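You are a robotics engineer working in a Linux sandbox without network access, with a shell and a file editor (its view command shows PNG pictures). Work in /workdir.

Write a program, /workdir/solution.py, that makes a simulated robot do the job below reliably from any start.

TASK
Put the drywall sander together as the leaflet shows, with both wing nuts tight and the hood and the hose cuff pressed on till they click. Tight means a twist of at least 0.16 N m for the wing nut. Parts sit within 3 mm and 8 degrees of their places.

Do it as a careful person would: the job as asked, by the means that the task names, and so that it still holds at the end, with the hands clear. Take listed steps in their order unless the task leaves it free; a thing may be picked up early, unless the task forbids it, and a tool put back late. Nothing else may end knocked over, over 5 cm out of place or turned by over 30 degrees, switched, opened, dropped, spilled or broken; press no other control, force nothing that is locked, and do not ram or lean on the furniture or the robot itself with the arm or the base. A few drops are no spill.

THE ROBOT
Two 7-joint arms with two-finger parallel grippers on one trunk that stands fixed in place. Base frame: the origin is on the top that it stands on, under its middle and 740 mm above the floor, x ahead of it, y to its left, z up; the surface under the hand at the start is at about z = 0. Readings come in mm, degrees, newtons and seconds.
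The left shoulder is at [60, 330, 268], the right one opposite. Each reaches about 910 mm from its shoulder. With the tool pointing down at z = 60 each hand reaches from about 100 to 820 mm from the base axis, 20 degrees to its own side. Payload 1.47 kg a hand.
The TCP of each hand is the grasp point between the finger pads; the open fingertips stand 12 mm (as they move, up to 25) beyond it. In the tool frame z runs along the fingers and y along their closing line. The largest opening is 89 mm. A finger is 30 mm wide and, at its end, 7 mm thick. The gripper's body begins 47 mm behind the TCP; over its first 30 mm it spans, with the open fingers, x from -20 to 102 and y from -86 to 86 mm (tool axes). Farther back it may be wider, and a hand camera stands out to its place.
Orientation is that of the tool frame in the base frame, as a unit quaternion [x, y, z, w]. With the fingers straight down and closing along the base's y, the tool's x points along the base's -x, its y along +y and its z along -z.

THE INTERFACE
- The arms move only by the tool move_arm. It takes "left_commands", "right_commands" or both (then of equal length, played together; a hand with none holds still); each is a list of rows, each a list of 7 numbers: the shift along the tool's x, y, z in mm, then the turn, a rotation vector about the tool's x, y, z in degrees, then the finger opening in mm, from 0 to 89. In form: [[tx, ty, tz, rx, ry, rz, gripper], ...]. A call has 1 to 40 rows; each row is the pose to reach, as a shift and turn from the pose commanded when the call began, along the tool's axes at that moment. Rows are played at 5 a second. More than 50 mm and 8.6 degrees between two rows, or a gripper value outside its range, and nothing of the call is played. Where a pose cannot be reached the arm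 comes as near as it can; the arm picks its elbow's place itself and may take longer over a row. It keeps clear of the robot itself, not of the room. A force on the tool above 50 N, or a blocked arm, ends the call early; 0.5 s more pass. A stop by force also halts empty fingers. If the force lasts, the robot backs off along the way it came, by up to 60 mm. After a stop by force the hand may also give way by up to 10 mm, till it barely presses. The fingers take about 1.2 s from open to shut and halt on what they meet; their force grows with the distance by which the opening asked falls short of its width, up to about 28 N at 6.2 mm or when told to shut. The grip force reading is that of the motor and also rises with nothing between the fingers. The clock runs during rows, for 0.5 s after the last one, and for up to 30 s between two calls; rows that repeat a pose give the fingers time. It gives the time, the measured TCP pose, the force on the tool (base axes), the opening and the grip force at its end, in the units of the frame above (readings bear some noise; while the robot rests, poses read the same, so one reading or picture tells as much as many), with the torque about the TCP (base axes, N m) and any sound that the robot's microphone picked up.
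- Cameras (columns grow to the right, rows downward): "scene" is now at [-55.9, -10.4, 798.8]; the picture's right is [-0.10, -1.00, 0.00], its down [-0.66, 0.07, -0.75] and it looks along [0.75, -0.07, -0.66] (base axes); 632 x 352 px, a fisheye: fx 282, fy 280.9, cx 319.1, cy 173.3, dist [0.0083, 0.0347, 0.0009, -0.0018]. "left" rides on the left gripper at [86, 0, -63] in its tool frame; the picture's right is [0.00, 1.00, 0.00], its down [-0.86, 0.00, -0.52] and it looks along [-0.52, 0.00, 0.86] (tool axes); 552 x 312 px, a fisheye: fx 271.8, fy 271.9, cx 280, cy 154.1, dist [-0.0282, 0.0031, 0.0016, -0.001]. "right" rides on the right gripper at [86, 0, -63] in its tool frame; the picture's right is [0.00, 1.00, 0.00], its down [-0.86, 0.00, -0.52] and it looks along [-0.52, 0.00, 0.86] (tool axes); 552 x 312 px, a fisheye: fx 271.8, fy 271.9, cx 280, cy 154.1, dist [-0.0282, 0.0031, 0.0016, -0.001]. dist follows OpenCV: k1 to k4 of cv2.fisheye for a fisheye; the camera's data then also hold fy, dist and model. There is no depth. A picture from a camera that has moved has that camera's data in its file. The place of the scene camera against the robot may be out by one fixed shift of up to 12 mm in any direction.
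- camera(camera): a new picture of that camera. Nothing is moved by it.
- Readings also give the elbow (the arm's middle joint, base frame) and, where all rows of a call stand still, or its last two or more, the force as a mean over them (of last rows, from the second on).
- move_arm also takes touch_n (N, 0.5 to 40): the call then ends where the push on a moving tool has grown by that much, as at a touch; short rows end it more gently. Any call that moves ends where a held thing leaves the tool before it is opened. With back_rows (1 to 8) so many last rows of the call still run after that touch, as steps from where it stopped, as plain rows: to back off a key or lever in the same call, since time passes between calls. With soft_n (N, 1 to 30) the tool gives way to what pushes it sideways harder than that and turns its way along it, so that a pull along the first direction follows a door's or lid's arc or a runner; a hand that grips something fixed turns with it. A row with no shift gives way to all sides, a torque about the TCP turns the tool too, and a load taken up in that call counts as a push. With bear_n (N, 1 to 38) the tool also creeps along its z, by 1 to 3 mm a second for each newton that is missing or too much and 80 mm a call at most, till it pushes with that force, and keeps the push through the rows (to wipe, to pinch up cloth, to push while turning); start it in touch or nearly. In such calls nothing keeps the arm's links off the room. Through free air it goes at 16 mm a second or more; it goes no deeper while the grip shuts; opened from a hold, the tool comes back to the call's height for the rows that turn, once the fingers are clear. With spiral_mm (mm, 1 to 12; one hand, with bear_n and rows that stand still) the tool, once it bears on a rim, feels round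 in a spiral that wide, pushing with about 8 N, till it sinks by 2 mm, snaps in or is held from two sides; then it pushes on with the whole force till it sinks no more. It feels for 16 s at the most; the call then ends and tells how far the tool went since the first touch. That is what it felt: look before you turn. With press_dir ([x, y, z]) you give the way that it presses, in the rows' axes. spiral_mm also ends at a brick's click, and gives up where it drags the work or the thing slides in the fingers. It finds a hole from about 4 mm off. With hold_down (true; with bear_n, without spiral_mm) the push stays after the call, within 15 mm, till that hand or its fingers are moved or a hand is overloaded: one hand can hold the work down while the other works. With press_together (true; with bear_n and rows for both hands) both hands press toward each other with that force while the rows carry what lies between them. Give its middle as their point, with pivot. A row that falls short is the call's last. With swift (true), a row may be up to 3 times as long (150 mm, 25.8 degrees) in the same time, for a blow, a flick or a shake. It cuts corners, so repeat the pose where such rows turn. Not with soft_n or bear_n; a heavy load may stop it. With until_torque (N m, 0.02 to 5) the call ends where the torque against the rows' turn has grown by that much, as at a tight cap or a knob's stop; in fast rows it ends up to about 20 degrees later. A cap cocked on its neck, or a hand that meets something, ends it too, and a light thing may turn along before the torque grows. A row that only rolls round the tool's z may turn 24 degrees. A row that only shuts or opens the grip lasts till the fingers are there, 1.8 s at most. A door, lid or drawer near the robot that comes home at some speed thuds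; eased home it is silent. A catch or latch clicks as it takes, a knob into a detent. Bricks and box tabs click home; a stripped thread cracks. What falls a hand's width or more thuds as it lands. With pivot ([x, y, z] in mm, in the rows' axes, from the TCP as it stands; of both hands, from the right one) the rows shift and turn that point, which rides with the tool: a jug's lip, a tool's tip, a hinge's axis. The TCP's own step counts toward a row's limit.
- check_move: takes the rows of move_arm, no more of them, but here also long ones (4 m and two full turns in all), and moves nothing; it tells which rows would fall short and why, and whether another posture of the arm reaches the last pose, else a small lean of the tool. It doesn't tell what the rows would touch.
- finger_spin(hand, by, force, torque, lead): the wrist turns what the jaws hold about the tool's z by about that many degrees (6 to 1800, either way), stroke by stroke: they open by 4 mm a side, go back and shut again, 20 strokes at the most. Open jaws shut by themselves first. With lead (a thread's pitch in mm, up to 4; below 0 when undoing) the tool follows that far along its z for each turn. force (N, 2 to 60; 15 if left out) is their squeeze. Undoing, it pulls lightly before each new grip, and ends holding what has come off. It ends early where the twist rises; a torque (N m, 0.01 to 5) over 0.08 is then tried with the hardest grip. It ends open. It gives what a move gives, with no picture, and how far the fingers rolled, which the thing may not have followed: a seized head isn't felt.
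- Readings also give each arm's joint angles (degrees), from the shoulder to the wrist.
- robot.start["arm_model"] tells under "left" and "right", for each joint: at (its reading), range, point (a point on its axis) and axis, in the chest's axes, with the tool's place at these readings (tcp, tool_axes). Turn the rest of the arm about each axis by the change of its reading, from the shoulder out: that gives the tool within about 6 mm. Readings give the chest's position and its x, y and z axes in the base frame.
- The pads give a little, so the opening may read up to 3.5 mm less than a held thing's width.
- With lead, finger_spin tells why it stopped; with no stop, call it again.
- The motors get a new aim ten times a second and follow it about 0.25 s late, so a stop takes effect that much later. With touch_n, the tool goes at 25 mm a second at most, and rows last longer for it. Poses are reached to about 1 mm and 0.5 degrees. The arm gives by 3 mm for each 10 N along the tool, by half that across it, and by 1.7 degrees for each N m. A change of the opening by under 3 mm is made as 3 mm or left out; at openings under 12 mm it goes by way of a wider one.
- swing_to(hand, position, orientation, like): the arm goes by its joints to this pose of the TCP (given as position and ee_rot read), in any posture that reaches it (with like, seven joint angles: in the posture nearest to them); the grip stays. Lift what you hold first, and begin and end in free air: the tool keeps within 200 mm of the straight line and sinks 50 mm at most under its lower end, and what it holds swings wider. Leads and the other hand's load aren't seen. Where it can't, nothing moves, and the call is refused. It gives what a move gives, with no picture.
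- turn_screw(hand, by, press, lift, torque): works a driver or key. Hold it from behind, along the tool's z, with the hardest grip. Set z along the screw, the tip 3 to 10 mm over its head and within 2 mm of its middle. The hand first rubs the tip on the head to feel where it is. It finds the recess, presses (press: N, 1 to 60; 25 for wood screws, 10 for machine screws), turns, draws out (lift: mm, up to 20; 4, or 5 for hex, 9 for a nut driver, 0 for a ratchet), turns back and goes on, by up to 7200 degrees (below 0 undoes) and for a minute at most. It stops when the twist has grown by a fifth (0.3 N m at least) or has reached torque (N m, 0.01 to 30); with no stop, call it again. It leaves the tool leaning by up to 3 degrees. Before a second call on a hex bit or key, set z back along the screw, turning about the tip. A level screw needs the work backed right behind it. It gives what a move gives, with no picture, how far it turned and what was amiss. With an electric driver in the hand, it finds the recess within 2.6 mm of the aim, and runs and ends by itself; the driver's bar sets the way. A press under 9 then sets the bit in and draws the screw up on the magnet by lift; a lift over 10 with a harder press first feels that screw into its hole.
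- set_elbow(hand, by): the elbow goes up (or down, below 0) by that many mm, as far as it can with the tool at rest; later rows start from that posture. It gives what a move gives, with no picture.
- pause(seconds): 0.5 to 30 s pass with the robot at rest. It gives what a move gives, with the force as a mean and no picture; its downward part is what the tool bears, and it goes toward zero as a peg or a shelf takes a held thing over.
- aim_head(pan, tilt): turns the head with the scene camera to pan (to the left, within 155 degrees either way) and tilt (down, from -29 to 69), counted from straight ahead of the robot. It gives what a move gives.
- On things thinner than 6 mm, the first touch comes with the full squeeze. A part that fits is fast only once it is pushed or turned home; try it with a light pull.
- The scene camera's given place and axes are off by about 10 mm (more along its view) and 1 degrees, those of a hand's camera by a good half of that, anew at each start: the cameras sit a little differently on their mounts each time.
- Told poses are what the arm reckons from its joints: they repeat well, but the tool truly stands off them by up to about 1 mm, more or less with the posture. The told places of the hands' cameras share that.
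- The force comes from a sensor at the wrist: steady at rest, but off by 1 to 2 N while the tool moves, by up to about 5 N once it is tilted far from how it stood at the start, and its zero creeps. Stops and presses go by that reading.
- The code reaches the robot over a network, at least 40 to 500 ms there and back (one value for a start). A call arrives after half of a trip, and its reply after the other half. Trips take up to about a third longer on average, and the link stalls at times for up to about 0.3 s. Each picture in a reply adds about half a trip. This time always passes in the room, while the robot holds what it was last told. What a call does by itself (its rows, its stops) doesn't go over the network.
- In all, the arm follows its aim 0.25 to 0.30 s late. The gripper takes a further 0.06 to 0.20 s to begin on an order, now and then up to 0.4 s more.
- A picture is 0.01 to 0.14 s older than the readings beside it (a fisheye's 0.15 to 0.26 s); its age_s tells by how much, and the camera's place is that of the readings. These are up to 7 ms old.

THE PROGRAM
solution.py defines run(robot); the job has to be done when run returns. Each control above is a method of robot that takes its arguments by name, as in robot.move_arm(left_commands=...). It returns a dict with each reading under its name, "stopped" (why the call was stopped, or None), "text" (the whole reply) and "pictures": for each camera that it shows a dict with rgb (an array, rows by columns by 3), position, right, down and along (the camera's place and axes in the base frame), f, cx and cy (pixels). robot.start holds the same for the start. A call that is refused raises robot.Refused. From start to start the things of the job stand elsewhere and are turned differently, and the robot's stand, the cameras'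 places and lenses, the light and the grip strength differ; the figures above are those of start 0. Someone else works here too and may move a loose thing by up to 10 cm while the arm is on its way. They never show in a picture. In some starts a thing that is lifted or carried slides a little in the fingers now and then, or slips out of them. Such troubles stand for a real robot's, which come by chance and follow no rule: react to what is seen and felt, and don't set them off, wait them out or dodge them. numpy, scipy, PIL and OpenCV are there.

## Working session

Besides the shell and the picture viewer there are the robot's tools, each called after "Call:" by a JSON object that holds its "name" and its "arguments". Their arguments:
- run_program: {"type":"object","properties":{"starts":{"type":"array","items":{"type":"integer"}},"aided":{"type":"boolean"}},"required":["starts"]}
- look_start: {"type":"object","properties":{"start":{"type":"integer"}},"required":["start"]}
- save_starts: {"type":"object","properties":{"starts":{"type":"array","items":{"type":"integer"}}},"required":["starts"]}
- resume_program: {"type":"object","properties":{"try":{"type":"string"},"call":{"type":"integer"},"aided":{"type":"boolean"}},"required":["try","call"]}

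Start 0 reads:
time_s: 0.0
left_position: [419.5, 400.6, 305.5]
left_ee_rot: [0.0, 1.0, 0.0, 0.0]
left_contact_force: [0.0, 0.0, 0.0]
left_ft_torque: [0.0, 0.0, 0.0]
left_grip_width: 88.8
left_grasp_force: 0.1
left_joint angles: [-50.0, -26.5, 31.6, 125.4, 13.8, 78.0, 155.9]
left_elbow: [23.0, 243.1, 550.2]
right_position: [390.1, -40.5, 291.6]
right_ee_rot: [0.001, 1.0, 0.0, 0.0]
right_contact_force: [0.0, 0.0, 0.0]
right_ft_torque: [0.0, 0.0, 0.0]
right_grip_width: 88.8
right_grasp_force: 0.0
right_joint angles: [36.7, -7.8, 4.3, 114.9, 0.6, 72.8, -139.1]
right_elbow: [66.8, -320.0, 565.0]
chest position: [0.1, -0.1, 268.2]
chest axes: [[1.0, 0.0, 0.0], [0.0, 1.0, 0.0], [0.0, 0.0, 1.0]]
head pan, tilt: [-5.7, 41.2]
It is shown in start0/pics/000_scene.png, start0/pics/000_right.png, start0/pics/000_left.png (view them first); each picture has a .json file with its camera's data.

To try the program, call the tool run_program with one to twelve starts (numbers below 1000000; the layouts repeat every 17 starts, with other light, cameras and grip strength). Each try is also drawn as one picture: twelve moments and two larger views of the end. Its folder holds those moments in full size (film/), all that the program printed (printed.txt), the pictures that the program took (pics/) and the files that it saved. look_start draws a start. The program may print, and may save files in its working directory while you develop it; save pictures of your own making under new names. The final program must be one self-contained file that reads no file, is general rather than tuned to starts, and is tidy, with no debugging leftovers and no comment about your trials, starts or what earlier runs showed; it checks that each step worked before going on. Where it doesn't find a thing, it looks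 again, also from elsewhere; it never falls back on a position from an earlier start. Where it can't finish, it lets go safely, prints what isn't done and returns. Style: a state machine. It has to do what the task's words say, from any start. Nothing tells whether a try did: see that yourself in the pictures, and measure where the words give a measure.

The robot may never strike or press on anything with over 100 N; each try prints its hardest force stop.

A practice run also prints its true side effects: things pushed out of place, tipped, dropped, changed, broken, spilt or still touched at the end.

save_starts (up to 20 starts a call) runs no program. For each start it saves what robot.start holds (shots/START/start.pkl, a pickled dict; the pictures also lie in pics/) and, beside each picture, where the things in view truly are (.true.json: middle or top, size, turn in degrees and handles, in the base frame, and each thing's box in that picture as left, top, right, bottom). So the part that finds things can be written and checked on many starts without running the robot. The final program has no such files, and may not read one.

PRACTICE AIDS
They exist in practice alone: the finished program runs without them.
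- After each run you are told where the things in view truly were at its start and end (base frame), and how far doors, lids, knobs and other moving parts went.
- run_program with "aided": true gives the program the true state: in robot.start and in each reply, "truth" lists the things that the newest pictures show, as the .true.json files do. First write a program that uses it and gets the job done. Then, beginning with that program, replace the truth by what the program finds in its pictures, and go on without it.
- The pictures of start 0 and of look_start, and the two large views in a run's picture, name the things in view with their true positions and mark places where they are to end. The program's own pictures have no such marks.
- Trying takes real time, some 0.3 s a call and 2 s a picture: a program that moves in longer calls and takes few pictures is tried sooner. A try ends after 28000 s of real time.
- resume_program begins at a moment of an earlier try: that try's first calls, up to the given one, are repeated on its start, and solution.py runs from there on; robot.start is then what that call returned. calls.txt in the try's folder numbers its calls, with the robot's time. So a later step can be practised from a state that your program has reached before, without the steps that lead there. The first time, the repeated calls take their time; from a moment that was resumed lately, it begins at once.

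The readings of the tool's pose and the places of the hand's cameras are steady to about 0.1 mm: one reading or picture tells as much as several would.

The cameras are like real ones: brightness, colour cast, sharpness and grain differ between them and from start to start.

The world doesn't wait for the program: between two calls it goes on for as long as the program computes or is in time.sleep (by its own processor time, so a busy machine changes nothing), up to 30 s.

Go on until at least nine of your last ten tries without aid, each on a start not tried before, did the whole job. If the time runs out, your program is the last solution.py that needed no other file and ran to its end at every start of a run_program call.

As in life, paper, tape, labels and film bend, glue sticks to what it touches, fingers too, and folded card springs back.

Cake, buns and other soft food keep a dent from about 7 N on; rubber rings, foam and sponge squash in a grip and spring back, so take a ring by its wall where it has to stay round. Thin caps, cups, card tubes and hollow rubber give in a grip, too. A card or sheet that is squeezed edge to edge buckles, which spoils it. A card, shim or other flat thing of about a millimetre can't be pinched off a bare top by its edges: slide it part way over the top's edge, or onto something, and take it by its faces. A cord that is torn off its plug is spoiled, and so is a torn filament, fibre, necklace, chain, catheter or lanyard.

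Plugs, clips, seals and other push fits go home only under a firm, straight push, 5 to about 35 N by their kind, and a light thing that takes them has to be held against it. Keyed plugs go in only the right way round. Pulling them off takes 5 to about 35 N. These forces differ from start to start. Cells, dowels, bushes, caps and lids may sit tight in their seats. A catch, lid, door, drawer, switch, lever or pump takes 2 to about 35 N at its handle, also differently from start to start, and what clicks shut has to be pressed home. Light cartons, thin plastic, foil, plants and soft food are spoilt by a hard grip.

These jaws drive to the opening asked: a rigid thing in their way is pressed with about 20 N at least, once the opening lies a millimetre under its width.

```bash
cd /workdir; ls -laR . | head -50; nproc; free -g; python3 -c "import cv2, scipy, numpy; print(cv2.__version__, scipy.__version__, numpy.__version__)"; pip list 2>/dev/null
```

```text
.:
total 16
drwxr-xr-x  4 agent agent 4096 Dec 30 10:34 .
drwxr-xr-x 22 root  root  4096 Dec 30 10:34 ..
drwxr-xr-x  2 agent agent 4096 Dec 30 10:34 pics
drwxr-xr-x  3 agent agent 4096 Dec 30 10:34 start0

./pics:
total 8
drwxr-xr-x 2 agent agent 4096 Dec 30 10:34 .
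drwxr-xr-x 4 agent agent 4096 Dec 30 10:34 ..

./start0:
total 12
drwxr-xr-x 3 agent agent 4096 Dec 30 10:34 .
drwxr-xr-x 4 agent agent 4096 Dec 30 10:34 ..
drwxr-xr-x 2 agent agent 4096 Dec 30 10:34 pics

./start0/pics:
total 848
drwxr-xr-x 2 agent agent   4096 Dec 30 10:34 .
drwxr-xr-x 3 agent agent   4096 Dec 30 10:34 ..
-rw-r--r-- 1 agent agent    266 Jan  1  1970 000_left.json
-rw-r--r-- 1 agent agent 260007 Jan  1  1970 000_left.png
-rw-r--r-- 1 agent agent    269 Jan  1  1970 000_right.json
-rw-r--r-- 1 agent agent 247284 Jan  1  1970 000_right.png
-rw-r--r-- 1 agent agent    271 Jan  1  1970 000_scene.json
-rw-r--r-- 1 agent agent 333849 Jan  1  1970 000_scene.png
2
               total        used        free      shared  buff/cache   available
Mem:               3           0           3           0           0           3
Swap:              0           0           0
4.12.0 1.16.1 2.3.5
```

View /workdir/start0/pics/000_scene.png

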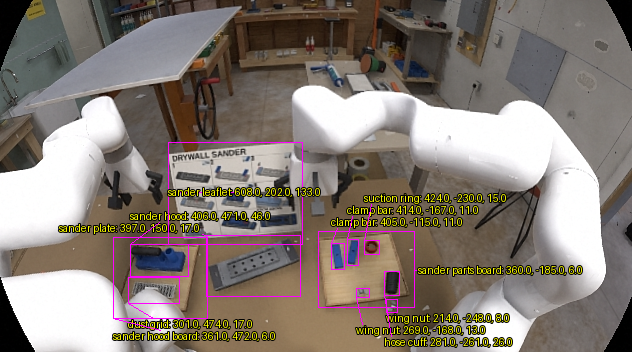

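View /workdir/start0/pics/000_right.png

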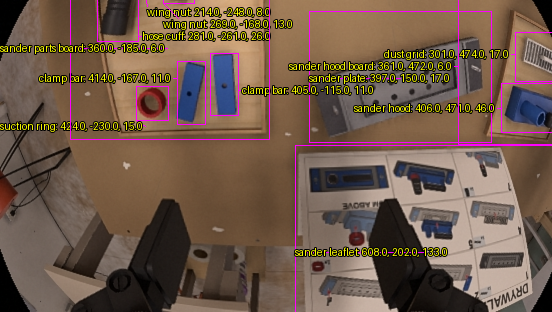

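View /workdir/start0/pics/000_left.png

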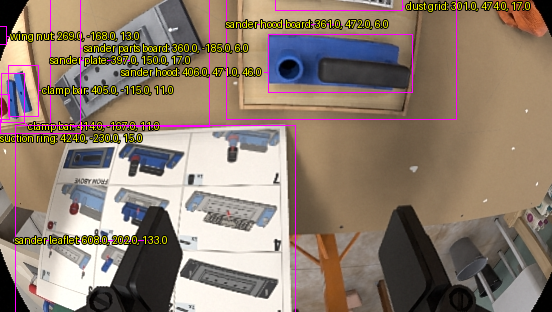

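Call:
{"name": "save_starts", "arguments": {"starts": [0,1,2,3,4,5,6,7,8,9,10,11,12,13,14,15,16]}}

```text
shots/0: start.pkl, pics/000_scene.true.json, pics/000_right.true.json, pics/000_left.true.json
shots/1: start.pkl, pics/000_scene.true.json, pics/000_right.true.json, pics/000_left.true.json
shots/2: start.pkl, pics/000_scene.true.json, pics/000_right.true.json, pics/000_left.true.json
shots/3: start.pkl, pics/000_scene.true.json, pics/000_right.true.json, pics/000_left.true.json
shots/4: start.pkl, pics/000_scene.true.json, pics/000_right.true.json, pics/000_left.true.json
shots/5: start.pkl, pics/000_scene.true.json, pics/000_right.true.json, pics/000_left.true.json
shots/6: start.pkl, pics/000_scene.true.json, pics/000_right.true.json, pics/000_left.true.json
shots/7: start.pkl, pics/000_scene.true.json, pics/000_right.true.json, pics/000_left.true.json
shots/8: start.pkl, pics/000_scene.true.json, pics/000_right.true.json, pics/000_left.true.json
shots/9: start.pkl, pics/000_scene.true.json, pics/000_right.true.json, pics/000_left.true.json
shots/10: start.pkl, pics/000_scene.true.json, pics/000_right.true.json, pics/000_left.true.json
shots/11: start.pkl, pics/000_scene.true.json, pics/000_right.true.json, pics/000_left.true.json
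shots/12: start.pkl, pics/000_scene.true.json, pics/000_right.true.json, pics/000_left.true.json
shots/13: start.pkl, pics/000_scene.true.json, pics/000_right.true.json, pics/000_left.true.json
shots/14: start.pkl, pics/000_scene.true.json, pics/000_right.true.json, pics/000_left.true.json
shots/15: start.pkl, pics/000_scene.true.json, pics/000_right.true.json, pics/000_left.true.json
shots/16: start.pkl, pics/000_scene.true.json, pics/000_right.true.json, pics/000_left.true.json
```

```bash
cd /workdir; cat start0/pics/*.json; ls -R shots | head -30; cat shots/0/pics/*scene*.true.json
```

```text
{"position": [332.5, 400.3, 369.5], "right": [-0.0022, 1.0, 0.001], "down": [0.8561, 0.0014, 0.5169], "along": [0.5169, 0.002, -0.8561], "f": 271.8, "cx": 280.0, "cy": 154.1, "fy": 271.9, "dist": [-0.0282, 0.0031, 0.0016, -0.001], "model": "fisheye", "age_s": 0.164}{"position": [302.4, -40.2, 354.8], "right": [-0.0003, 1.0, 0.0013], "down": [0.8556, -0.0005, 0.5175], "along": [0.5175, 0.0012, -0.8556], "f": 271.8, "cx": 280.0, "cy": 154.1, "fy": 271.9, "dist": [-0.0282, 0.0031, 0.0016, -0.001], "model": "fisheye", "age_s": 0.187}{"position": [-55.9, -10.4, 798.8], "right": [-0.0992, -0.9951, 0.0], "down": [-0.6551, 0.0653, -0.7527], "along": [0.749, -0.0747, -0.6583], "f": 282.0, "cx": 319.1, "cy": 173.3, "fy": 280.9, "dist": [0.0083, 0.0347, 0.0009, -0.0018], "model": "fisheye", "age_s": 0.222}shots:
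0
1
10
11
12
13
14
15
16
2
3
4
5
6
7
8
9

shots/0:
pics
start.pkl

shots/0/pics:
000_left.json
000_left.png
000_left.true.json
000_right.json
000_right.png
000_right.true.json
{"time_s": 0.0, "things": [{"name": "sander plate", "centre": [397.0, 150.0, 17.0], "size": [280.0, 90.0, 34.0], "yaw": -70.0, "tilt": 0, "foot_top_z": [0.0, 34.0], "box": [206, 235, 300, 296]}, {"name": "clamp bar", "centre": [405.0, -115.0, 11.0], "size": [26.0, 86.0, 10.0], "yaw": -90.0, "tilt": 0, "foot_top_z": [6.0, 16.0], "box": [331, 243, 344, 269]}, {"name": "dust grid", "centre": [301.0, 474.0, 17.0], "size": [154.0, 46.0, 21.0], "yaw": -92.0, "tilt": 0, "foot_top_z": [6.0, 27.0], "box": [128, 277, 179, 303]}, {"name": "clamp bar", "centre": [414.0, -167.0, 11.0], "size": [26.0, 86.0, 10.0], "yaw": 72.0, "tilt": 0, "foot_top_z": [6.0, 16.0], "box": [347, 239, 358, 265]}, {"name": "suction ring", "centre": [424.0, -230.0, 15.0], "size": [43.0, 43.0, 18.0], "yaw": 178.0, "tilt": 0, "foot_top_z": [6.0, 24.0], "box": [364, 240, 379, 254]}, {"name": "wing nut", "centre": [214.0, -248.0, 8.0], "size": [15.0, 38.0, 21.0], "yaw": 53.0, "tilt": 90, "foot_top_z": [0.0, 15.0], "box": [386, 299, 397, 312]}, {"name": "sander hood", "centre": [406.0, 471.0, 46.0], "size": [170.0, 62.0, 80.0], "yaw": -92.0, "tilt": 0, "foot_top_z": [6.0, 86.0], "box": [130, 244, 188, 276]}, {"name": "wing nut", "centre": [269.0, -168.0, 13.0], "size": [15.0, 38.0, 21.0], "yaw": 95.0, "tilt": 90, "foot_top_z": [1.0, 26.0], "box": [356, 288, 369, 297]}, {"name": "hose cuff", "centre": [281.0, -261.0, 26.0], "size": [40.0, 40.0, 60.0], "yaw": 77.0, "tilt": 94, "foot_top_z": [-4.0, 56.0], "box": [384, 271, 399, 295]}, {"name": "sander hood board", "centre": [361.0, 472.0, 6.0], "size": [250.0, 240.0, 12.0], "yaw": -92.0, "tilt":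 0, "foot_top_z": [0.0, 12.0], "box": [113, 237, 207, 318]}, {"name": "sander parts board", "centre": [360.0, -185.0, 6.0], "size": [250.0, 240.0, 12.0], "yaw": -90.0, "tilt": 0, "foot_top_z": [0.0, 12.0], "box": [318, 231, 414, 307]}, {"name": "sander leaflet", "centre": [608.0, 202.0, 133.0], "size": [420.0, 193.0, 265.0], "yaw": -88.0, "tilt": 0, "foot_top_z": [0.0, 265.0], "box": [168, 142, 302, 244]}]}
```

```bash
cd /workdir; python3 -c "
import pickle, json
s=pickle.load(open('shots/0/start.pkl','rb'))
for k,v in s.items():
    if k=='pictures':
        for c,p in v.items(): print(c,{a:(b if a!='rgb' else b.shape) for a,b in p.items()})
    else: print(repr(k),v)
"
python3 - <<'E'
import json,glob
for i in range(17):
    T={}
    print('---',i)
    seen=[]
    for c in ['scene','left','right']:
        for t in json.load(open(f'/workdir/shots/{i}/pics/000_{c}.true.json'))['things']:
            key=(t['name'],tuple(t['centre']))
            if key in seen: continue
            seen.append(key)
            print('  ',t['name'],t['centre'],t['size'],t['yaw'],t['tilt'],t['foot_top_z'],c if c!='scene' else '', {k:v for k,v in t.items() if k not in ('name','centre','size','yaw','tilt','foot_top_z','box')} or '')
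    if i==5: break
E
```

```text
'stopped' None
'text' time_s: 0.0
left_position: [419.5, 400.6, 305.5]
left_ee_rot: [0.0, 1.0, 0.0, 0.0]
left_contact_force: [0.0, 0.0, 0.0]
left_ft_torque: [0.0, 0.0, 0.0]
left_grip_width: 88.8
left_grasp_force: 0.1
left_joint angles: [-50.0, -26.5, 31.6, 125.4, 13.8, 78.0, 155.9]
left_elbow: [23.0, 243.1, 550.2]
right_position: [390.1, -40.5, 291.6]
right_ee_rot: [0.001, 1.0, 0.0, 0.0]
right_contact_force: [0.0, 0.0, 0.0]
right_ft_torque: [0.0, 0.0, 0.0]
right_grip_width: 88.8
right_grasp_force: 0.0
right_joint angles: [36.7, -7.8, 4.3, 114.9, 0.6, 72.8, -139.1]
right_elbow: [66.8, -320.0, 565.0]
chest position: [0.1, -0.1, 268.2]
chest axes: [[1.0, 0.0, 0.0], [0.0, 1.0, 0.0], [0.0, 0.0, 1.0]]
head pan, tilt: [-5.7, 41.2]
'time_s' 0.0
'left_position' [419.5, 400.6, 305.5]
'left_ee_rot' [0.0, 1.0, 0.0, 0.0]
'left_contact_force' [0.0, 0.0, 0.0]
'left_ft_torque' [0.0, 0.0, 0.0]
'left_grip_width' 88.8
'left_grasp_force' 0.1
'left_joint angles' [-50.0, -26.5, 31.6, 125.4, 13.8, 78.0, 155.9]
'left_elbow' [23.0, 243.1, 550.2]
'right_position' [390.1, -40.5, 291.6]
'right_ee_rot' [0.001, 1.0, 0.0, 0.0]
'right_contact_force' [0.0, 0.0, 0.0]
'right_ft_torque' [0.0, 0.0, 0.0]
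'right_grip_width' 88.8
'right_grasp_force' 0.0
'right_joint angles' [36.7, -7.8, 4.3, 114.9, 0.6, 72.8, -139.1]
'right_elbow' [66.8, -320.0, 565.0]
'chest position' [0.1, -0.1, 268.2]
'chest axes' [[1.0, 0.0, 0.0], [0.0, 1.0, 0.0], [0.0, 0.0, 1.0]]
'head pan, tilt' [-5.7, 41.2]
scene {'position': array([-55.9, -10.4, 798.8]), 'right': array([-0.0992, -0.9951,  0.    ]), 'down': array([-0.6551,  0.0653, -0.7527]), 'along': array([ 0.749 , -0.0747, -0.6583]), 'f': 282.0, 'cx': 319.1, 'cy': 173.3, 'fy': 280.9, 'dist': array([ 0.0083,  0.0347,  0.0009, -0.0018]), 'model': 'fisheye', 'age_s': 0.222, 'rgb': (352, 632, 3)}
right {'position': array([302.4, -40.2, 354.8]), 'right': array([-3.0e-04,  1.0e+00,  1.3e-03]), 'down': array([ 8.556e-01, -5.000e-04,  5.175e-01]), 'along': array([ 0.5175,  0.0012, -0.8556]), 'f': 271.8, 'cx': 280.0, 'cy': 154.1, 'fy': 271.9, 'dist': array([-0.0282,  0.0031,  0.0016, -0.001 ]), 'model': 'fisheye', 'age_s': 0.187, 'rgb': (312, 552, 3)}
left {'position': array([332.5, 400.3, 369.5]), 'right': array([-0.0022,  1.    ,  0.001 ]), 'down': array([0.8561, 0.0014, 0.5169]), 'along': array([ 0.5169,  0.002 , -0.8561]), 'f': 271.8, 'cx': 280.0, 'cy': 154.1, 'fy': 271.9, 'dist': array([-0.0282,  0.0031,  0.0016, -0.001 ]), 'model': 'fisheye', 'age_s': 0.164, 'rgb': (312, 552, 3)}
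'arm_model' {'left': {'at': [-50.04, -26.51, 31.55, 125.42, 13.82, 77.98, 155.86], 'range': [[-175.0, 175.0], [-116.0, 118.0], [-175.0, 175.0], [-3.0, 181.0], [-175.0, 175.0], [-95.0, 178.0], [-175.0, 175.0]], 'point': [[60.0, 330.0, 0.0], [60.0, 330.0, 0.0], [-24.0, 229.8, 262.2], [22.8, 242.8, 282.2], [350.2, 369.6, 284.3], [350.2, 369.6, 284.3], [419.5, 400.7, 187.3]], 'axis': [[0.0, 0.0, -1.0], [-0.7665, 0.6422, 0.0], [0.2867, 0.3421, -0.8949], [-0.3524, 0.9062, 0.2335], [-0.8921, -0.4007, 0.2086], [-0.4098, 0.9122, 0.0], [0.0003, 0.0002, 1.0]], 'slides': [False, False, False, False, False, False, False], 'tcp': [419.5, 400.7, 37.5], 'tool_axes': [[-1.0, -0.0008, 0.0003], [-0.0008, 1.0, -0.0002], [-0.0003, -0.0002, -1.0]]}, 'right': {'at': [36.73, -7.77, 4.27, 114.92, 0.58, 72.81, -139.15], 'range': [[-175.0, 175.0], [-116.0, 118.0], [-175.0, 175.0], [-3.0, 181.0], [-175.0, 175.0], [-95.0, 178.0], [-175.0, 175.0]], 'point': [[60.0, -330.0, 0.0], [60.0, -330.0, 0.0], [28.3, -353.7, 290.3], [67.5, -319.5, 297.4], [332.1, -90.2, 270.4], [332.1, -90.2, 270.4], [389.7, -40.6, 173.4]], 'axis': [[0.0, 0.0, 1.0], [-0.598, 0.8015, 0.0], [-0.1083, -0.0808, 0.9908], [-0.6555, 0.7552, -0.0101], [0.7235, 0.6241, -0.2951], [-0.6532, 0.7571, -0.0004], [0.0006, -0.0001, -1.0]], 'slides': [False, False, False, False, False, False, False], 'tcp': [389.8, -40.6, 23.6], 'tool_axes': [[-1.0, 0.0012, -0.0006], [0.0012, 1.0, -0.0001], [0.0006, -0.0001, -1.0]]}}
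--- 0
   sander plate [397.0, 150.0, 17.0] [280.0, 90.0, 34.0] -70.0 0 [0.0, 34.0]  
   clamp bar [405.0, -115.0, 11.0] [26.0, 86.0, 10.0] -90.0 0 [6.0, 16.0]  
   dust grid [301.0, 474.0, 17.0] [154.0, 46.0, 21.0] -92.0 0 [6.0, 27.0]  
   clamp bar [414.0, -167.0, 11.0] [26.0, 86.0, 10.0] 72.0 0 [6.0, 16.0]  
   suction ring [424.0, -230.0, 15.0] [43.0, 43.0, 18.0] 178.0 0 [6.0, 24.0]  
   wing nut [214.0, -248.0, 8.0] [15.0, 38.0, 21.0] 53.0 90 [0.0, 15.0]  
   sander hood [406.0, 471.0, 46.0] [170.0, 62.0, 80.0] -92.0 0 [6.0, 86.0]  
   wing nut [269.0, -168.0, 13.0] [15.0, 38.0, 21.0] 95.0 90 [1.0, 26.0]  
   hose cuff [281.0, -261.0, 26.0] [40.0, 40.0, 60.0] 77.0 94 [-4.0, 56.0]  
   sander hood board [361.0, 472.0, 6.0] [250.0, 240.0, 12.0] -92.0 0 [0.0, 12.0]  
   sander parts board [360.0, -185.0, 6.0] [250.0, 240.0, 12.0] -90.0 0 [0.0, 12.0]  
   sander leaflet [608.0, 202.0, 133.0] [420.0, 193.0, 265.0] -88.0 0 [0.0, 265.0]  
--- 1
   sander plate [276.0, 95.0, 17.0] [280.0, 90.0, 34.0] -132.0 0 [0.0, 34.0]  
   clamp bar [351.0, -158.0, 11.0] [26.0, 86.0, 10.0] -89.0 0 [6.0, 16.0]  
   dust grid [254.0, 382.0, 17.0] [154.0, 46.0, 21.0] -85.0 0 [6.0, 27.0]  
   clamp bar [353.0, -228.0, 11.0] [26.0, 86.0, 10.0] -89.0 0 [6.0, 16.0]  
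   suction ring [402.0, -292.0, 15.0] [43.0, 43.0, 18.0] 82.0 0 [6.0, 24.0]  
   wing nut [147.0, -211.0, 8.0] [15.0, 38.0, 21.0] -49.0 90 [0.0, 15.0]  
   sander hood [358.0, 391.0, 46.0] [170.0, 62.0, 80.0] -85.0 0 [6.0, 86.0]  
   wing nut [206.0, -276.0, 13.0] [15.0, 38.0, 21.0] -85.0 90 [1.0, 26.0]  
   hose cuff [277.0, -320.0, 26.0] [40.0, 40.0, 60.0] 20.0 94 [4.0, 48.0]  
   sander hood board [313.0, 387.0, 6.0] [250.0, 240.0, 12.0] -85.0 0 [0.0, 12.0]  
   sander leaflet [569.0, 93.0, 133.0] [420.0, 193.0, 265.0] -87.0 0 [0.0, 265.0]  
   sander parts board [308.0, -229.0, 6.0] [250.0, 240.0, 12.0] -89.0 0 [0.0, 12.0]  
--- 2
   sander plate [271.0, 117.0, 17.0] [280.0, 90.0, 34.0] -170.0 0 [0.0, 34.0]  
   clamp bar [361.0, -193.0, 11.0] [26.0, 86.0, 10.0] 175.0 0 [6.0, 16.0]  
   dust grid [258.0, 317.0, 17.0] [154.0, 46.0, 21.0] -111.0 0 [6.0, 27.0]  
   clamp bar [351.0, -267.0, 11.0] [26.0, 86.0, 10.0] -86.0 0 [6.0, 16.0]  
   suction ring [280.0, -207.0, 15.0] [43.0, 43.0, 18.0] -134.0 0 [6.0, 24.0]  
   wing nut [177.0, -320.0, 8.0] [15.0, 38.0, 21.0] -118.0 83 [-7.0, 24.0]  
   sander hood [357.0, 361.0, 46.0] [170.0, 62.0, 80.0] -86.0 0 [6.0, 86.0]  
   wing nut [216.0, -283.0, 14.0] [15.0, 38.0, 21.0] -162.0 90 [6.0, 21.0]  
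   hose cuff [248.0, -357.0, 26.0] [40.0, 40.0, 60.0] 18.0 94 [4.0, 48.0]  
   sander leaflet [582.0, 30.0, 133.0] [420.0, 193.0, 265.0] -89.0 0 [0.0, 265.0]  
   sander hood board [313.0, 358.0, 6.0] [250.0, 240.0, 12.0] -86.0 0 [0.0, 12.0]  
   sander parts board [306.0, -270.0, 6.0] [250.0, 240.0, 12.0] -86.0 0 [0.0, 12.0]  
   finishing trowel [820.0, -300.0, 174.0] [160.0, 85.0, 68.0] -90.0 0 [140.0, 208.0]  
--- 3
   sander plate [292.0, 183.0, 17.0] [280.0, 90.0, 34.0] 69.0 0 [0.0, 34.0]  
   clamp bar [297.0, -78.0, 11.0] [26.0, 86.0, 10.0] -87.0 0 [6.0, 16.0]  
   dust grid [200.0, 475.0, 17.0] [154.0, 46.0, 21.0] -90.0 0 [6.0, 27.0]  
   clamp bar [301.0, -148.0, 11.0] [26.0, 86.0, 10.0] -87.0 0 [6.0, 16.0]  
   suction ring [270.0, -212.0, 15.0] [43.0, 43.0, 18.0] -109.0 0 [6.0, 24.0]  
   wing nut [121.0, -211.0, 8.0] [15.0, 38.0, 21.0] -145.0 85 [-7.0, 23.0]  
   sander hood [316.0, 441.0, 32.0] [170.0, 62.0, 80.0] 88.0 108 [-10.0, 73.0]  
   wing nut [195.0, -118.0, 14.0] [15.0, 38.0, 21.0] -149.0 90 [6.0, 21.0]  
   hose cuff [209.0, -227.0, 36.0] [40.0, 40.0, 60.0] -87.0 0 [6.0, 66.0]  
   sander leaflet [515.0, 114.0, 133.0] [420.0, 193.0, 265.0] -85.0 0 [0.0, 265.0]  
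   sander hood board [260.0, 475.0, 6.0] [250.0, 240.0, 12.0] -90.0 0 [0.0, 12.0]  
   sander parts board [256.0, -150.0, 6.0] [250.0, 240.0, 12.0] -87.0 0 [0.0, 12.0]  
--- 4
   sander plate [253.0, 145.0, 17.0] [280.0, 90.0, 34.0] -160.0 0 [0.0, 34.0]  
   clamp bar [315.0, -75.0, 11.0] [26.0, 86.0, 10.0] -85.0 0 [6.0, 16.0]  
   dust grid [259.0, 465.0, 17.0] [154.0, 46.0, 21.0] -87.0 0 [6.0, 27.0]  
   clamp bar [389.0, -80.0, 11.0] [26.0, 86.0, 10.0] -180.0 0 [6.0, 16.0]  
   suction ring [325.0, -197.0, 15.0] [43.0, 43.0, 18.0] -132.0 0 [6.0, 24.0]  
   wing nut [156.0, -150.0, 8.0] [15.0, 38.0, 21.0] -52.0 90 [0.0, 15.0]  
   sander hood [363.0, 471.0, 46.0] [170.0, 62.0, 80.0] -87.0 0 [6.0, 86.0]  
   wing nut [228.0, -94.0, 13.0] [15.0, 38.0, 21.0] 27.0 90 [1.0, 26.0]  
   hose cuff [257.0, -183.0, 26.0] [40.0, 40.0, 60.0] 42.0 94 [-3.0, 54.0]  
   sander leaflet [571.0, 105.0, 133.0] [420.0, 193.0, 265.0] -92.0 0 [0.0, 265.0]  
   sander parts board [310.0, -135.0, 6.0] [250.0, 240.0, 12.0] -90.0 0 [0.0, 12.0]  
   sander hood board [319.0, 468.0, 6.0] [250.0, 240.0, 12.0] -87.0 0 [0.0, 12.0]  
   finishing trowel [820.0, -200.0, 174.0] [160.0, 85.0, 68.0] -90.0 0 [140.0, 208.0]  
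--- 5
   sander plate [385.0, 167.0, 17.0] [280.0, 90.0, 34.0] -58.0 0 [0.0, 34.0]  
   clamp bar [408.0, -74.0, 11.0] [26.0, 86.0, 10.0] -90.0 0 [6.0, 16.0]  
   dust grid [309.0, 524.0, 17.0] [154.0, 46.0, 21.0] -58.0 0 [6.0, 27.0]  
   clamp bar [415.0, -191.0, 11.0] [26.0, 86.0, 10.0] -83.0 0 [6.0, 16.0]  
   suction ring [271.0, -242.0, 15.0] [43.0, 43.0, 18.0] -7.0 0 [6.0, 24.0]  
   wing nut [220.0, -142.0, 8.0] [15.0, 38.0, 21.0] 45.0 90 [0.0, 15.0]  
   sander hood [411.0, 511.0, 46.0] [170.0, 62.0, 80.0] -85.0 0 [6.0, 86.0]  
   wing nut [211.0, -211.0, 8.0] [15.0, 38.0, 21.0] -112.0 90 [0.0, 15.0]  
   hose cuff [354.0, -238.0, 26.0] [40.0, 40.0, 60.0] 89.0 94 [-1.0, 53.0]  
   sander leaflet [618.0, 161.0, 133.0] [420.0, 193.0, 265.0] -92.0 0 [0.0, 265.0]  
   sander hood board [367.0, 507.0, 6.0] [250.0, 240.0, 12.0] -85.0 0 [0.0, 12.0]  
   sander parts board [363.0, -145.0, 6.0] [250.0, 240.0, 12.0] -90.0 0 [0.0, 12.0]  
   finishing trowel [870.0, -200.0, 174.0] [160.0, 85.0, 68.0] -90.0 0 [140.0, 208.0]  
```

```bash
cd /workdir; python3 - <<'E'
import cv2, numpy as np
ims=[cv2.imread(f'shots/{i}/pics/000_scene.png') for i in range(17)]
print([im.shape for im in ims])
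ims=[cv2.resize(im,(632,352)) for im in ims]+[np.zeros((352,632,3),np.uint8)]
for k in range(2):
    g=np.vstack([np.hstack(ims[9*k+3*r:9*k+3*r+3]) for r in range(3)])
    cv2.imwrite(f'pics/grid{k}.png',g)
E
```

```text
[(352, 632, 3), (352, 632, 3), (352, 632, 3), (352, 632, 3), (352, 632, 3), (352, 632, 3), (352, 632, 3), (352, 632, 3), (352, 632, 3), (352, 632, 3), (352, 632, 3), (352, 632, 3), (352, 632, 3), (352, 632, 3), (352, 632, 3), (352, 632, 3), (352, 632, 3)]
```

View /workdir/pics/grid0.png

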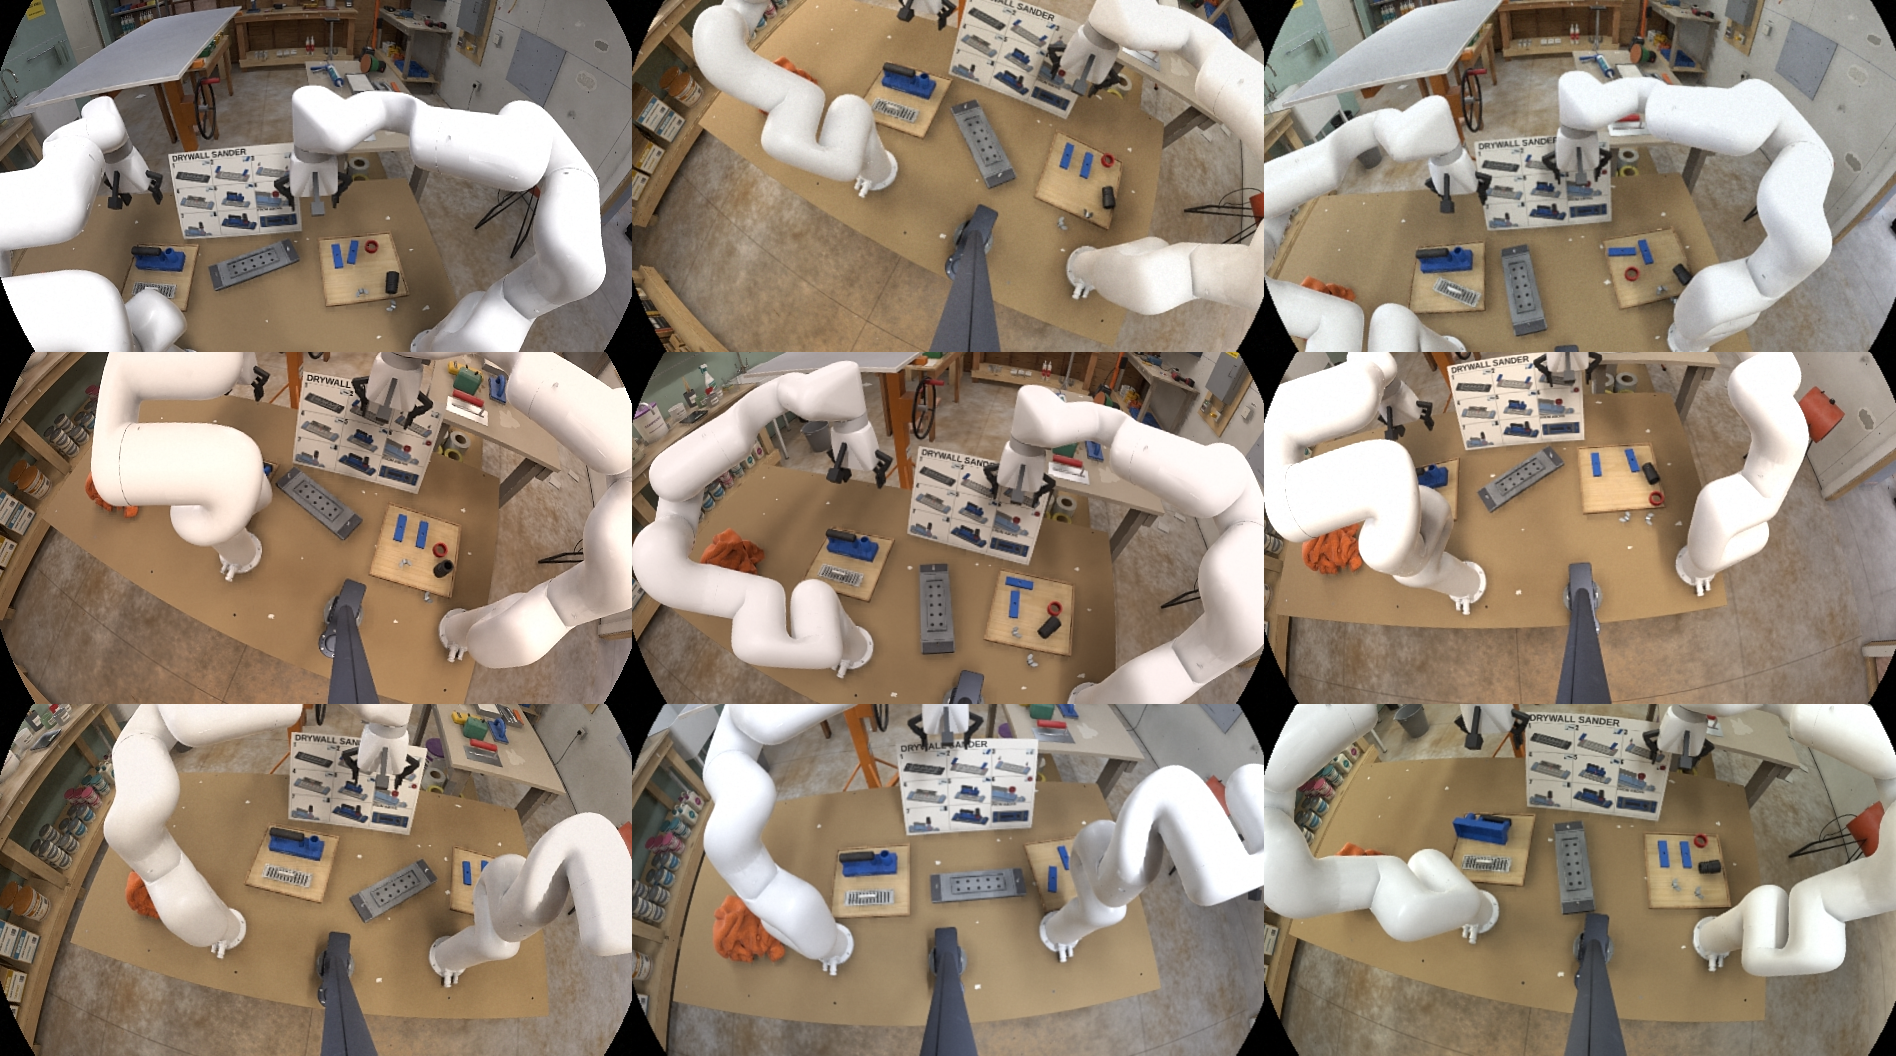

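```bash
cd /workdir; python3 - <<'E'
import json,glob,pickle
rows={}
for i in range(17):
    seen=[]
    for c in ['scene','left','right']:
        for t in json.load(open(f'/workdir/shots/{i}/pics/000_{c}.true.json'))['things']:
            key=(t['name'],tuple(t['centre']))
            if key in seen: continue
            seen.append(key)
            rows.setdefault(t['name'],[]).append(f"{i}:{tuple(int(x) for x in t['centre'])} y{int(t['yaw'])} t{int(t['tilt'])}")
    s=pickle.load(open(f'shots/{i}/start.pkl','rb'))
    print(i,s['left_position'],s['left_ee_rot'],s['left_joint angles'],s['right_position'],s['right_joint angles'],s['head pan, tilt'],s['chest position'])
for k,v in rows.items(): print(k,' | '.join(v))
E
```

```text
0 [419.5, 400.6, 305.5] [0.0, 1.0, 0.0, 0.0] [-50.0, -26.5, 31.6, 125.4, 13.8, 78.0, 155.9] [390.1, -40.5, 291.6] [36.7, -7.8, 4.3, 114.9, 0.6, 72.8, -139.1] [-5.7, 41.2] [0.1, -0.1, 268.2]
1 [430.5, 353.3, 244.5] [0.0, 1.0, 0.0, 0.0] [67.7, -42.4, -57.1, 131.5, -35.4, 77.6, -152.4] [387.1, -59.2, 267.8] [35.3, -10.0, 4.0, 121.0, 0.7, 68.9, -141.0] [25.5, 68.8] [0.1, -0.0, 268.2]
2 [404.6, 225.9, 260.4] [0.003, 1.0, 0.004, 0.002] [81.1, -39.7, -50.8, 131.8, -30.9, 77.9, -135.3] [457.6, -63.9, 261.6] [-0.4, 0.6, 34.4, 110.7, -0.5, 68.7, -145.9] [-7.3, 44.9] [-0.3, 0.1, 268.1]
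3 [383.6, 426.9, 291.5] [0.0, 1.0, -0.001, 0.0] [-57.1, -33.5, 31.6, 131.9, 17.3, 78.1, 146.4] [387.3, 58.6, 326.5] [46.1, 5.8, 4.0, 93.9, -0.4, 80.3, -129.7] [21.0, 65.5] [-0.0, 0.2, 267.9]
4 [377.9, 358.2, 331.0] [0.001, 1.0, 0.0, 0.0] [56.3, -46.5, -40.2, 126.8, -27.9, 91.8, -154.8] [462.8, -2.3, 285.7] [26.8, 8.2, 13.4, 97.7, -2.0, 74.3, -139.4] [15.7, 49.6] [0.1, -0.1, 268.0]
5 [444.4, 426.0, 245.0] [0.0, 1.0, -0.001, -0.001] [-70.5, -23.8, 49.8, 128.6, 19.4, 68.5, 149.5] [527.5, -9.0, 262.3] [13.1, 19.6, 26.0, 88.1, -8.8, 74.2, -139.8] [-3.9, 68.8] [0.1, 0.1, 268.0]
6 [389.1, -41.9, 314.0] [0.001, 1.0, -0.001, -0.001] [43.5, 3.3, 5.1, 98.9, -0.2, 77.8, -131.4] [68.4, -730.3, 310.5] [-87.7, -15.3, -1.0, 119.2, -0.3, 76.1, 91.4] [7.3, 63.6] [-0.0, 0.0, 268.0]
7 [461.7, -24.9, 336.7] [0.0, 1.0, 0.0, 0.0] [26.3, 12.2, 17.6, 84.6, -3.7, 83.8, -136.0] [90.2, -729.2, 282.1] [-84.5, -15.0, -1.0, 123.6, -0.3, 71.4, 94.6] [-3.2, 65.5] [-0.1, -0.0, 268.2]
8 [380.2, 263.9, 319.4] [0.001, 1.0, 0.0, 0.0] [34.0, -31.5, -17.0, 129.5, -8.9, 81.0, -159.3] [439.6, -144.7, 248.2] [83.5, -16.6, -52.5, 123.6, -14.2, 67.3, -142.2] [7.4, 68.8] [0.0, -0.0, 268.1]
9 [443.7, 299.9, 313.0] [0.001, 1.0, 0.001, -0.001] [101.3, -64.6, -55.4, 116.3, -50.6, 105.7, -128.8] [390.1, -35.3, 313.1] [36.6, -7.2, 4.9, 110.8, 0.6, 76.4, -138.7] [30.7, 50.9] [0.0, 0.1, 268.1]
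10 [393.2, 401.6, 304.1] [0.001, 1.0, 0.0, 0.0] [-54.9, -33.5, 32.9, 129.4, 17.7, 80.2, 150.3] [389.9, 35.9, 337.3] [43.2, 2.8, 4.9, 95.8, -0.2, 81.5, -131.8] [46.3, 68.8] [0.1, -0.0, 267.9]
11 [432.0, 473.9, 293.3] [-0.001, 1.0, 0.0, 0.001] [-27.5, -15.6, 5.6, 122.3, 1.6, 73.2, 157.6] [462.5, -20.3, 309.5] [28.5, 5.7, 9.7, 96.8, -1.0, 77.6, -141.6] [16.0, 59.3] [-0.1, -0.1, 268.1]
12 [438.1, 149.3, 259.1] [0.0, 1.0, 0.0, 0.0] [68.9, -14.2, -39.7, 123.1, -9.7, 68.3, -146.3] [437.7, -151.3, 250.1] [81.0, -17.6, -50.5, 124.4, -14.6, 67.6, -142.5] [21.1, 68.8] [0.0, 0.0, 268.2]
13 [454.0, 475.4, 293.9] [0.0, 1.0, 0.001, 0.0] [-78.9, -19.5, 51.1, 117.7, 15.5, 75.3, 146.5] [389.7, 44.1, 303.1] [44.1, 3.7, 4.7, 100.2, -0.2, 76.0, -131.1] [25.3, 68.8] [0.1, -0.1, 267.8]Traceback (most recent call last):
  File "<stdin>", line 10, in <module>
KeyError: 'yaw'
```

Call:
{"name": "look_start", "arguments": {"start": 3}}

```text
time_s: 0.0
left_position: [383.6, 426.9, 291.5]
left_ee_rot: [0.0, 1.0, -0.001, 0.0]
left_contact_force: [0.0, 0.0, 0.0]
left_ft_torque: [0.0, 0.0, 0.0]
left_grip_width: 88.9
left_grasp_force: 0.0
left_joint angles: [-57.1, -33.5, 31.6, 131.9, 17.3, 78.1, 146.4]
left_elbow: [16.1, 211.0, 536.8]
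right_position: [387.3, 58.6, 326.5]
right_ee_rot: [0.001, 1.0, 0.0, 0.0]
right_contact_force: [0.0, 0.0, 0.0]
right_ft_torque: [0.0, 0.0, 0.0]
right_grip_width: 88.9
right_grasp_force: 0.1
right_joint angles: [46.1, 5.8, 4.0, 93.9, -0.4, 80.3, -129.7]
right_elbow: [114.1, -269.0, 554.0]
chest position: [-0.0, 0.2, 267.9]
chest axes: [[1.0, -0.0004, 0.0], [0.0004, 1.0, 0.0], [0.0, 0.0, 1.0]]
head pan, tilt: [21.0, 65.5]
pictures: runs/002_start3/pics/000_scene.png, runs/002_start3/pics/000_right.png, runs/002_start3/pics/000_left.png
```

```bash
cd /workdir; python3 - <<'E'
import json,glob,pickle
rows={}
for i in range(17):
    seen=[]
    for c in ['scene','left','right']:
        for t in json.load(open(f'/workdir/shots/{i}/pics/000_{c}.true.json'))['things']:
            if 'yaw' not in t: print(t); continue
            key=(t['name'],tuple(t['centre']))
            if key in seen: continue
            seen.append(key)
            rows.setdefault(t['name'],[]).append(f"{i}:{tuple(int(x) for x in t['centre'])} y{int(t['yaw'])} t{int(t['tilt'])}".replace(', ',','))
    s=pickle.load(open(f'shots/{i}/start.pkl','rb'))
    if i>13 or i in(6,7): print(i,s['left_position'],s['left_joint angles'],s['right_position'],s['right_joint angles'],s['head pan, tilt'],s['arm_model']['left']['point'][0],s['arm_model']['right']['point'][0])
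for k,v in rows.items(): print(k,' | '.join(v))
E
```

```text
6 [389.1, -41.9, 314.0] [43.5, 3.3, 5.1, 98.9, -0.2, 77.8, -131.4] [68.4, -730.3, 310.5] [-87.7, -15.3, -1.0, 119.2, -0.3, 76.1, 91.4] [7.3, 63.6] [60.0, 330.0, 0.0] [60.0, -330.0, 0.0]
7 [461.7, -24.9, 336.7] [26.3, 12.2, 17.6, 84.6, -3.7, 83.8, -136.0] [90.2, -729.2, 282.1] [-84.5, -15.0, -1.0, 123.6, -0.3, 71.4, 94.6] [-3.2, 65.5] [60.0, 330.0, 0.0] [60.0, -330.0, 0.0]
{'name': 'laser switch', 'centre': [897.0, -246.0, 229.0], 'handles': [[897.0, -248.0, 233.0]], 'moves': 'turns', 'axis': [-0.98, 0.17, 0.0], 'pivot': [898.0, -242.0, 220.0], 'now': -0.0, 'shut_open': [0.0, 52.0]}
{'name': 'laser switch', 'centre': [897.0, -246.0, 229.0], 'handles': [[897.0, -248.0, 233.0]], 'moves': 'turns', 'axis': [-0.98, 0.17, 0.0], 'pivot': [898.0, -242.0, 220.0], 'now': -0.0, 'shut_open': [0.0, 52.0], 'box': [14, 281, 22, 292]}
{'name': 'laser switch', 'centre': [897.0, -246.0, 229.0], 'handles': [[897.0, -248.0, 233.0]], 'moves': 'turns', 'axis': [-0.98, 0.17, 0.0], 'pivot': [898.0, -242.0, 220.0], 'now': -0.0, 'shut_open': [0.0, 52.0]}
14 [476.6, 442.8, 321.9] [-85.6, -21.4, 59.5, 110.9, 18.5, 80.8, 149.1] [510.8, -42.0, 269.5] [6.4, 12.7, 29.4, 96.1, -6.5, 72.8, -142.9] [-0.7, 68.8] [60.0, 330.0, 0.0] [60.0, -330.0, 0.0]
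15 [435.3, 429.3, 293.4] [-65.7, -25.0, 42.4, 123.4, 17.1, 76.3, 149.7] [389.6, -35.6, 281.4] [37.9, -6.8, 3.7, 115.6, 0.4, 71.3, -138.6] [32.7, 58.6] [60.0, 330.0, 0.0] [60.0, -330.0, 0.0]
16 [456.3, 407.1, 269.2] [-58.5, -19.6, 41.9, 124.5, 13.8, 70.8, 157.1] [462.4, 19.5, 279.4] [33.4, 10.9, 8.5, 95.2, -1.7, 74.1, -137.8] [-0.5, 68.8] [60.0, 330.0, 0.0] [60.0, -330.0, 0.0]
sander plate 0:(397,150,17) y-70 t0 | 1:(276,95,17) y-132 t0 | 2:(271,117,17) y-170 t0 | 3:(292,183,17) y69 t0 | 4:(253,145,17) y-160 t0 | 5:(385,167,17) y-58 t0 | 6:(255,-156,17) y126 t0 | 7:(222,-103,17) y-89 t0 | 8:(233,83,17) y-166 t0 | 9:(260,81,17) y-110 t0 | 10:(277,172,17) y-142 t0 | 11:(261,135,17) y-108 t0 | 12:(295,55,17) y-26 t0 | 13:(278,184,17) y123 t0 | 14:(237,104,17) y-100 t0 | 15:(245,148,17) y-30 t0 | 16:(221,121,17) y68 t0
clamp bar 0:(405,-115,11) y-90 t0 | 0:(414,-167,11) y72 t0 | 1:(351,-158,11) y-89 t0 | 1:(353,-228,11) y-89 t0 | 2:(361,-193,11) y175 t0 | 2:(351,-267,11) y-86 t0 | 3:(297,-78,11) y-87 t0 | 3:(301,-148,11) y-87 t0 | 4:(315,-75,11) y-85 t0 | 4:(389,-80,11) y-180 t0 | 5:(408,-74,11) y-90 t0 | 5:(415,-191,11) y-83 t0 | 6:(344,-405,11) y-92 t0 | 6:(359,-478,11) y-97 t0 | 7:(226,-338,11) y-104 t0 | 7:(298,-399,11) y-83 t0 | 8:(298,-176,11) y-84 t0 | 8:(306,-245,11) y-84 t0 | 9:(416,-144,11) y-89 t0 | 9:(417,-214,11) y-89 t0 | 10:(341,-40,11) y81 t0 | 10:(296,-133,11) y-123 t0 | 11:(235,-103,11) y88 t0 | 11:(276,-193,11) y107 t0 | 12:(430,-395,11) y167 t0 | 12:(393,-317,11) y-101 t0 | 13:(310,-60,11) y-87 t0 | 13:(314,-130,11) y-87 t0 | 14:(306,-115,11) y-87 t0 | 14:(309,-185,11) y-87 t0 | 15:(371,-117,11) y-104 t0 | 15:(341,-181,11) y-99 t0 | 16:(300,-120,11) y-88 t0 | 16:(302,-190,11) y-88 t0
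dust grid 0:(301,474,17) y-92 t0 | 1:(254,382,17) y-85 t0 | 2:(258,317,17) y-111 t0 | 3:(200,475,17) y-90 t0 | 4:(259,465,17) y-87 t0 | 5:(309,524,17) y-58 t0 | 6:(254,179,17) y-96 t0 | 7:(200,225,17) y-90 t0 | 8:(206,340,17) y-88 t0 | 9:(312,469,17) y-87 t0 | 10:(261,511,17) y-87 t0 | 11:(201,468,17) y-92 t0 | 12:(300,351,17) y-87 t0 | 13:(210,478,17) y-87 t0 | 14:(208,454,17) y-95 t0 | 15:(260,477,17) y-94 t0 | 16:(208,438,17) y-85 t0
suction ring 0:(424,-230,15) y178 t0 | 1:(402,-292,15) y82 t0 | 2:(280,-207,15) y-134 t0 | 3:(270,-212,15) y-109 t0 | 4:(325,-197,15) y-132 t0 | 5:(271,-242,15) y-7 t0 | 6:(360,-554,15) y-97 t0 | 7:(317,-472,15) y-83 t0 | 8:(358,-296,15) y-163 t0 | 9:(408,-294,15) y116 t0 | 10:(328,-215,15) y25 t0 | 11:(284,-258,15) y98 t0 | 12:(368,-399,15) y65 t0 | 13:(292,-206,15) y-122 t0 | 14:(290,-240,15) y94 t0 | 15:(339,-257,15) y-99 t0 | 16:(335,-261,15) y129 t0
wing nut 0:(214,-248,8) y53 t90 | 0:(269,-168,13) y95 t90 | 1:(147,-211,8) y-49 t90 | 1:(206,-276,13) y-85 t90 | 2:(177,-320,8) y-118 t83 | 2:(216,-283,14) y-162 t90 | 3:(121,-211,8) y-145 t85 | 3:(195,-118,14) y-149 t90 | 4:(156,-150,8) y-52 t90 | 4:(228,-94,13) y27 t90 | 5:(220,-142,8) y45 t90 | 5:(211,-211,8) y-112 t90 | 6:(186,-438,7) y87 t90 | 6:(239,-432,14) y168 t90 | 7:(130,-469,9) y-174 t82 | 7:(194,-422,14) y-140 t90 | 8:(203,-213,14) y-67 t90 | 8:(187,-282,14) y-72 t90 | 9:(329,-166,14) y180 t90 | 9:(206,-144,8) y-82 t90 | 10:(178,-206,9) y156 t81 | 10:(166,-133,8) y133 t90 | 11:(150,-132,13) y30 t90 | 11:(199,-195,13) y120 t90 | 12:(312,-316,13) y-130 t90 | 12:(282,-258,13) y-26 t90 | 13:(108,-136,8) y35 t90 | 13:(171,-205,13) y17 t90 | 14:(218,-147,13) y67 t90 | 14:(180,-209,13) y35 t90 | 15:(234,-129,14) y-165 t90 | 15:(153,-200,8) y107 t90 | 16:(132,-266,9) y131 t80 | 16:(158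,-143,13) y6 t90
sander hood 0:(406,471,46) y-92 t0 | 1:(358,391,46) y-85 t0 | 2:(357,361,46) y-86 t0 | 3:(316,441,32) y88 t108 | 4:(363,471,46) y-87 t0 | 5:(411,511,46) y-85 t0 | 6:(358,167,46) y-96 t0 | 7:(305,225,46) y-90 t0 | 8:(322,373,32) y85 t108 | 9:(448,487,32) y91 t108 | 10:(366,516,46) y-87 t0 | 11:(306,465,46) y-92 t0 | 12:(369,332,32) y-87 t108 | 13:(315,484,46) y-87 t0 | 14:(312,445,46) y-95 t0 | 15:(395,452,32) y84 t108 | 16:(312,447,46) y-85 t0
hose cuff 0:(281,-261,26) y77 t94 | 1:(277,-320,26) y20 t94 | 2:(248,-357,26) y18 t94 | 3:(209,-227,36) y-87 t0 | 4:(257,-183,26) y42 t94 | 5:(354,-238,26) y89 t94 | 6:(276,-546,26) y-68 t94 | 7:(212,-485,36) y-83 t0 | 8:(266,-314,26) y101 t94 | 9:(324,-291,36) y-89 t0 | 10:(260,-210,36) y-90 t0 | 11:(152,-260,25) y-163 t94 | 12:(252,-372,26) y-137 t94 | 13:(214,-216,26) y-164 t94 | 14:(193,-281,26) y58 t94 | 15:(235,-240,36) y-99 t0 | 16:(210,-268,36) y-88 t0
sander hood board 0:(361,472,6) y-92 t0 | 1:(313,387,6) y-85 t0 | 2:(313,358,6) y-86 t0 | 3:(260,475,6) y-90 t0 | 4:(319,468,6) y-87 t0 | 5:(367,507,6) y-85 t0 | 6:(313,172,6) y-96 t0 | 8:(266,342,6) y-88 t0 | 9:(372,472,6) y-87 t0 | 10:(321,514,6) y-87 t0 | 11:(261,466,6) y-92 t0 | 12:(366,355,6) y-86 t0 | 13:(270,481,6) y-87 t0 | 14:(268,449,6) y-95 t0 | 15:(320,473,6) y-94 t0 | 16:(267,443,6) y-85 t0
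sander parts board 0:(360,-185,6) y-90 t0 | 1:(308,-229,6) y-89 t0 | 2:(306,-270,6) y-86 t0 | 3:(256,-150,6) y-87 t0 | 4:(310,-135,6) y-90 t0 | 5:(363,-145,6) y-90 t0 | 8:(261,-250,6) y-84 t0 | 9:(372,-215,6) y-89 t0 | 10:(310,-135,6) y-90 t0 | 11:(243,-164,6) y-86 t0 | 12:(349,-309,6) y-101 t0 | 13:(269,-133,6) y-87 t0 | 14:(264,-187,6) y-87 t0 | 15:(296,-174,6) y-99 t0 | 16:(257,-191,6) y-88 t0
sander leaflet 0:(608,202,133) y-88 t0 | 1:(569,93,133) y-87 t0 | 2:(582,30,133) y-89 t0 | 3:(515,114,133) y-85 t0 | 4:(571,105,133) y-92 t0 | 5:(618,161,133) y-92 t0 | 6:(566,7,133) y-91 t0 | 7:(515,-96,133) y-89 t0 | 8:(515,48,133) y-91 t0 | 9:(621,91,133) y-89 t0 | 10:(584,133,133) y-90 t0 | 11:(508,193,133) y-90 t0 | 12:(623,-36,133) y-90 t0 | 13:(528,140,133) y-91 t0 | 14:(505,84,133) y-89 t0 | 15:(571,163,133) y-90 t0 | 16:(505,78,133) y-87 t0
finishing trowel 2:(820,-300,174) y-90 t0 | 4:(820,-200,174) y-90 t0 | 5:(870,-200,174) y-90 t0 | 8:(770,-300,174) y-90 t0 | 11:(770,-200,174) y-90 t0 | 14:(770,-250,174) y-90 t0 | 16:(770,-250,174) y-90 t0
laser level 14:(900,-231,180) y-10 t0
```

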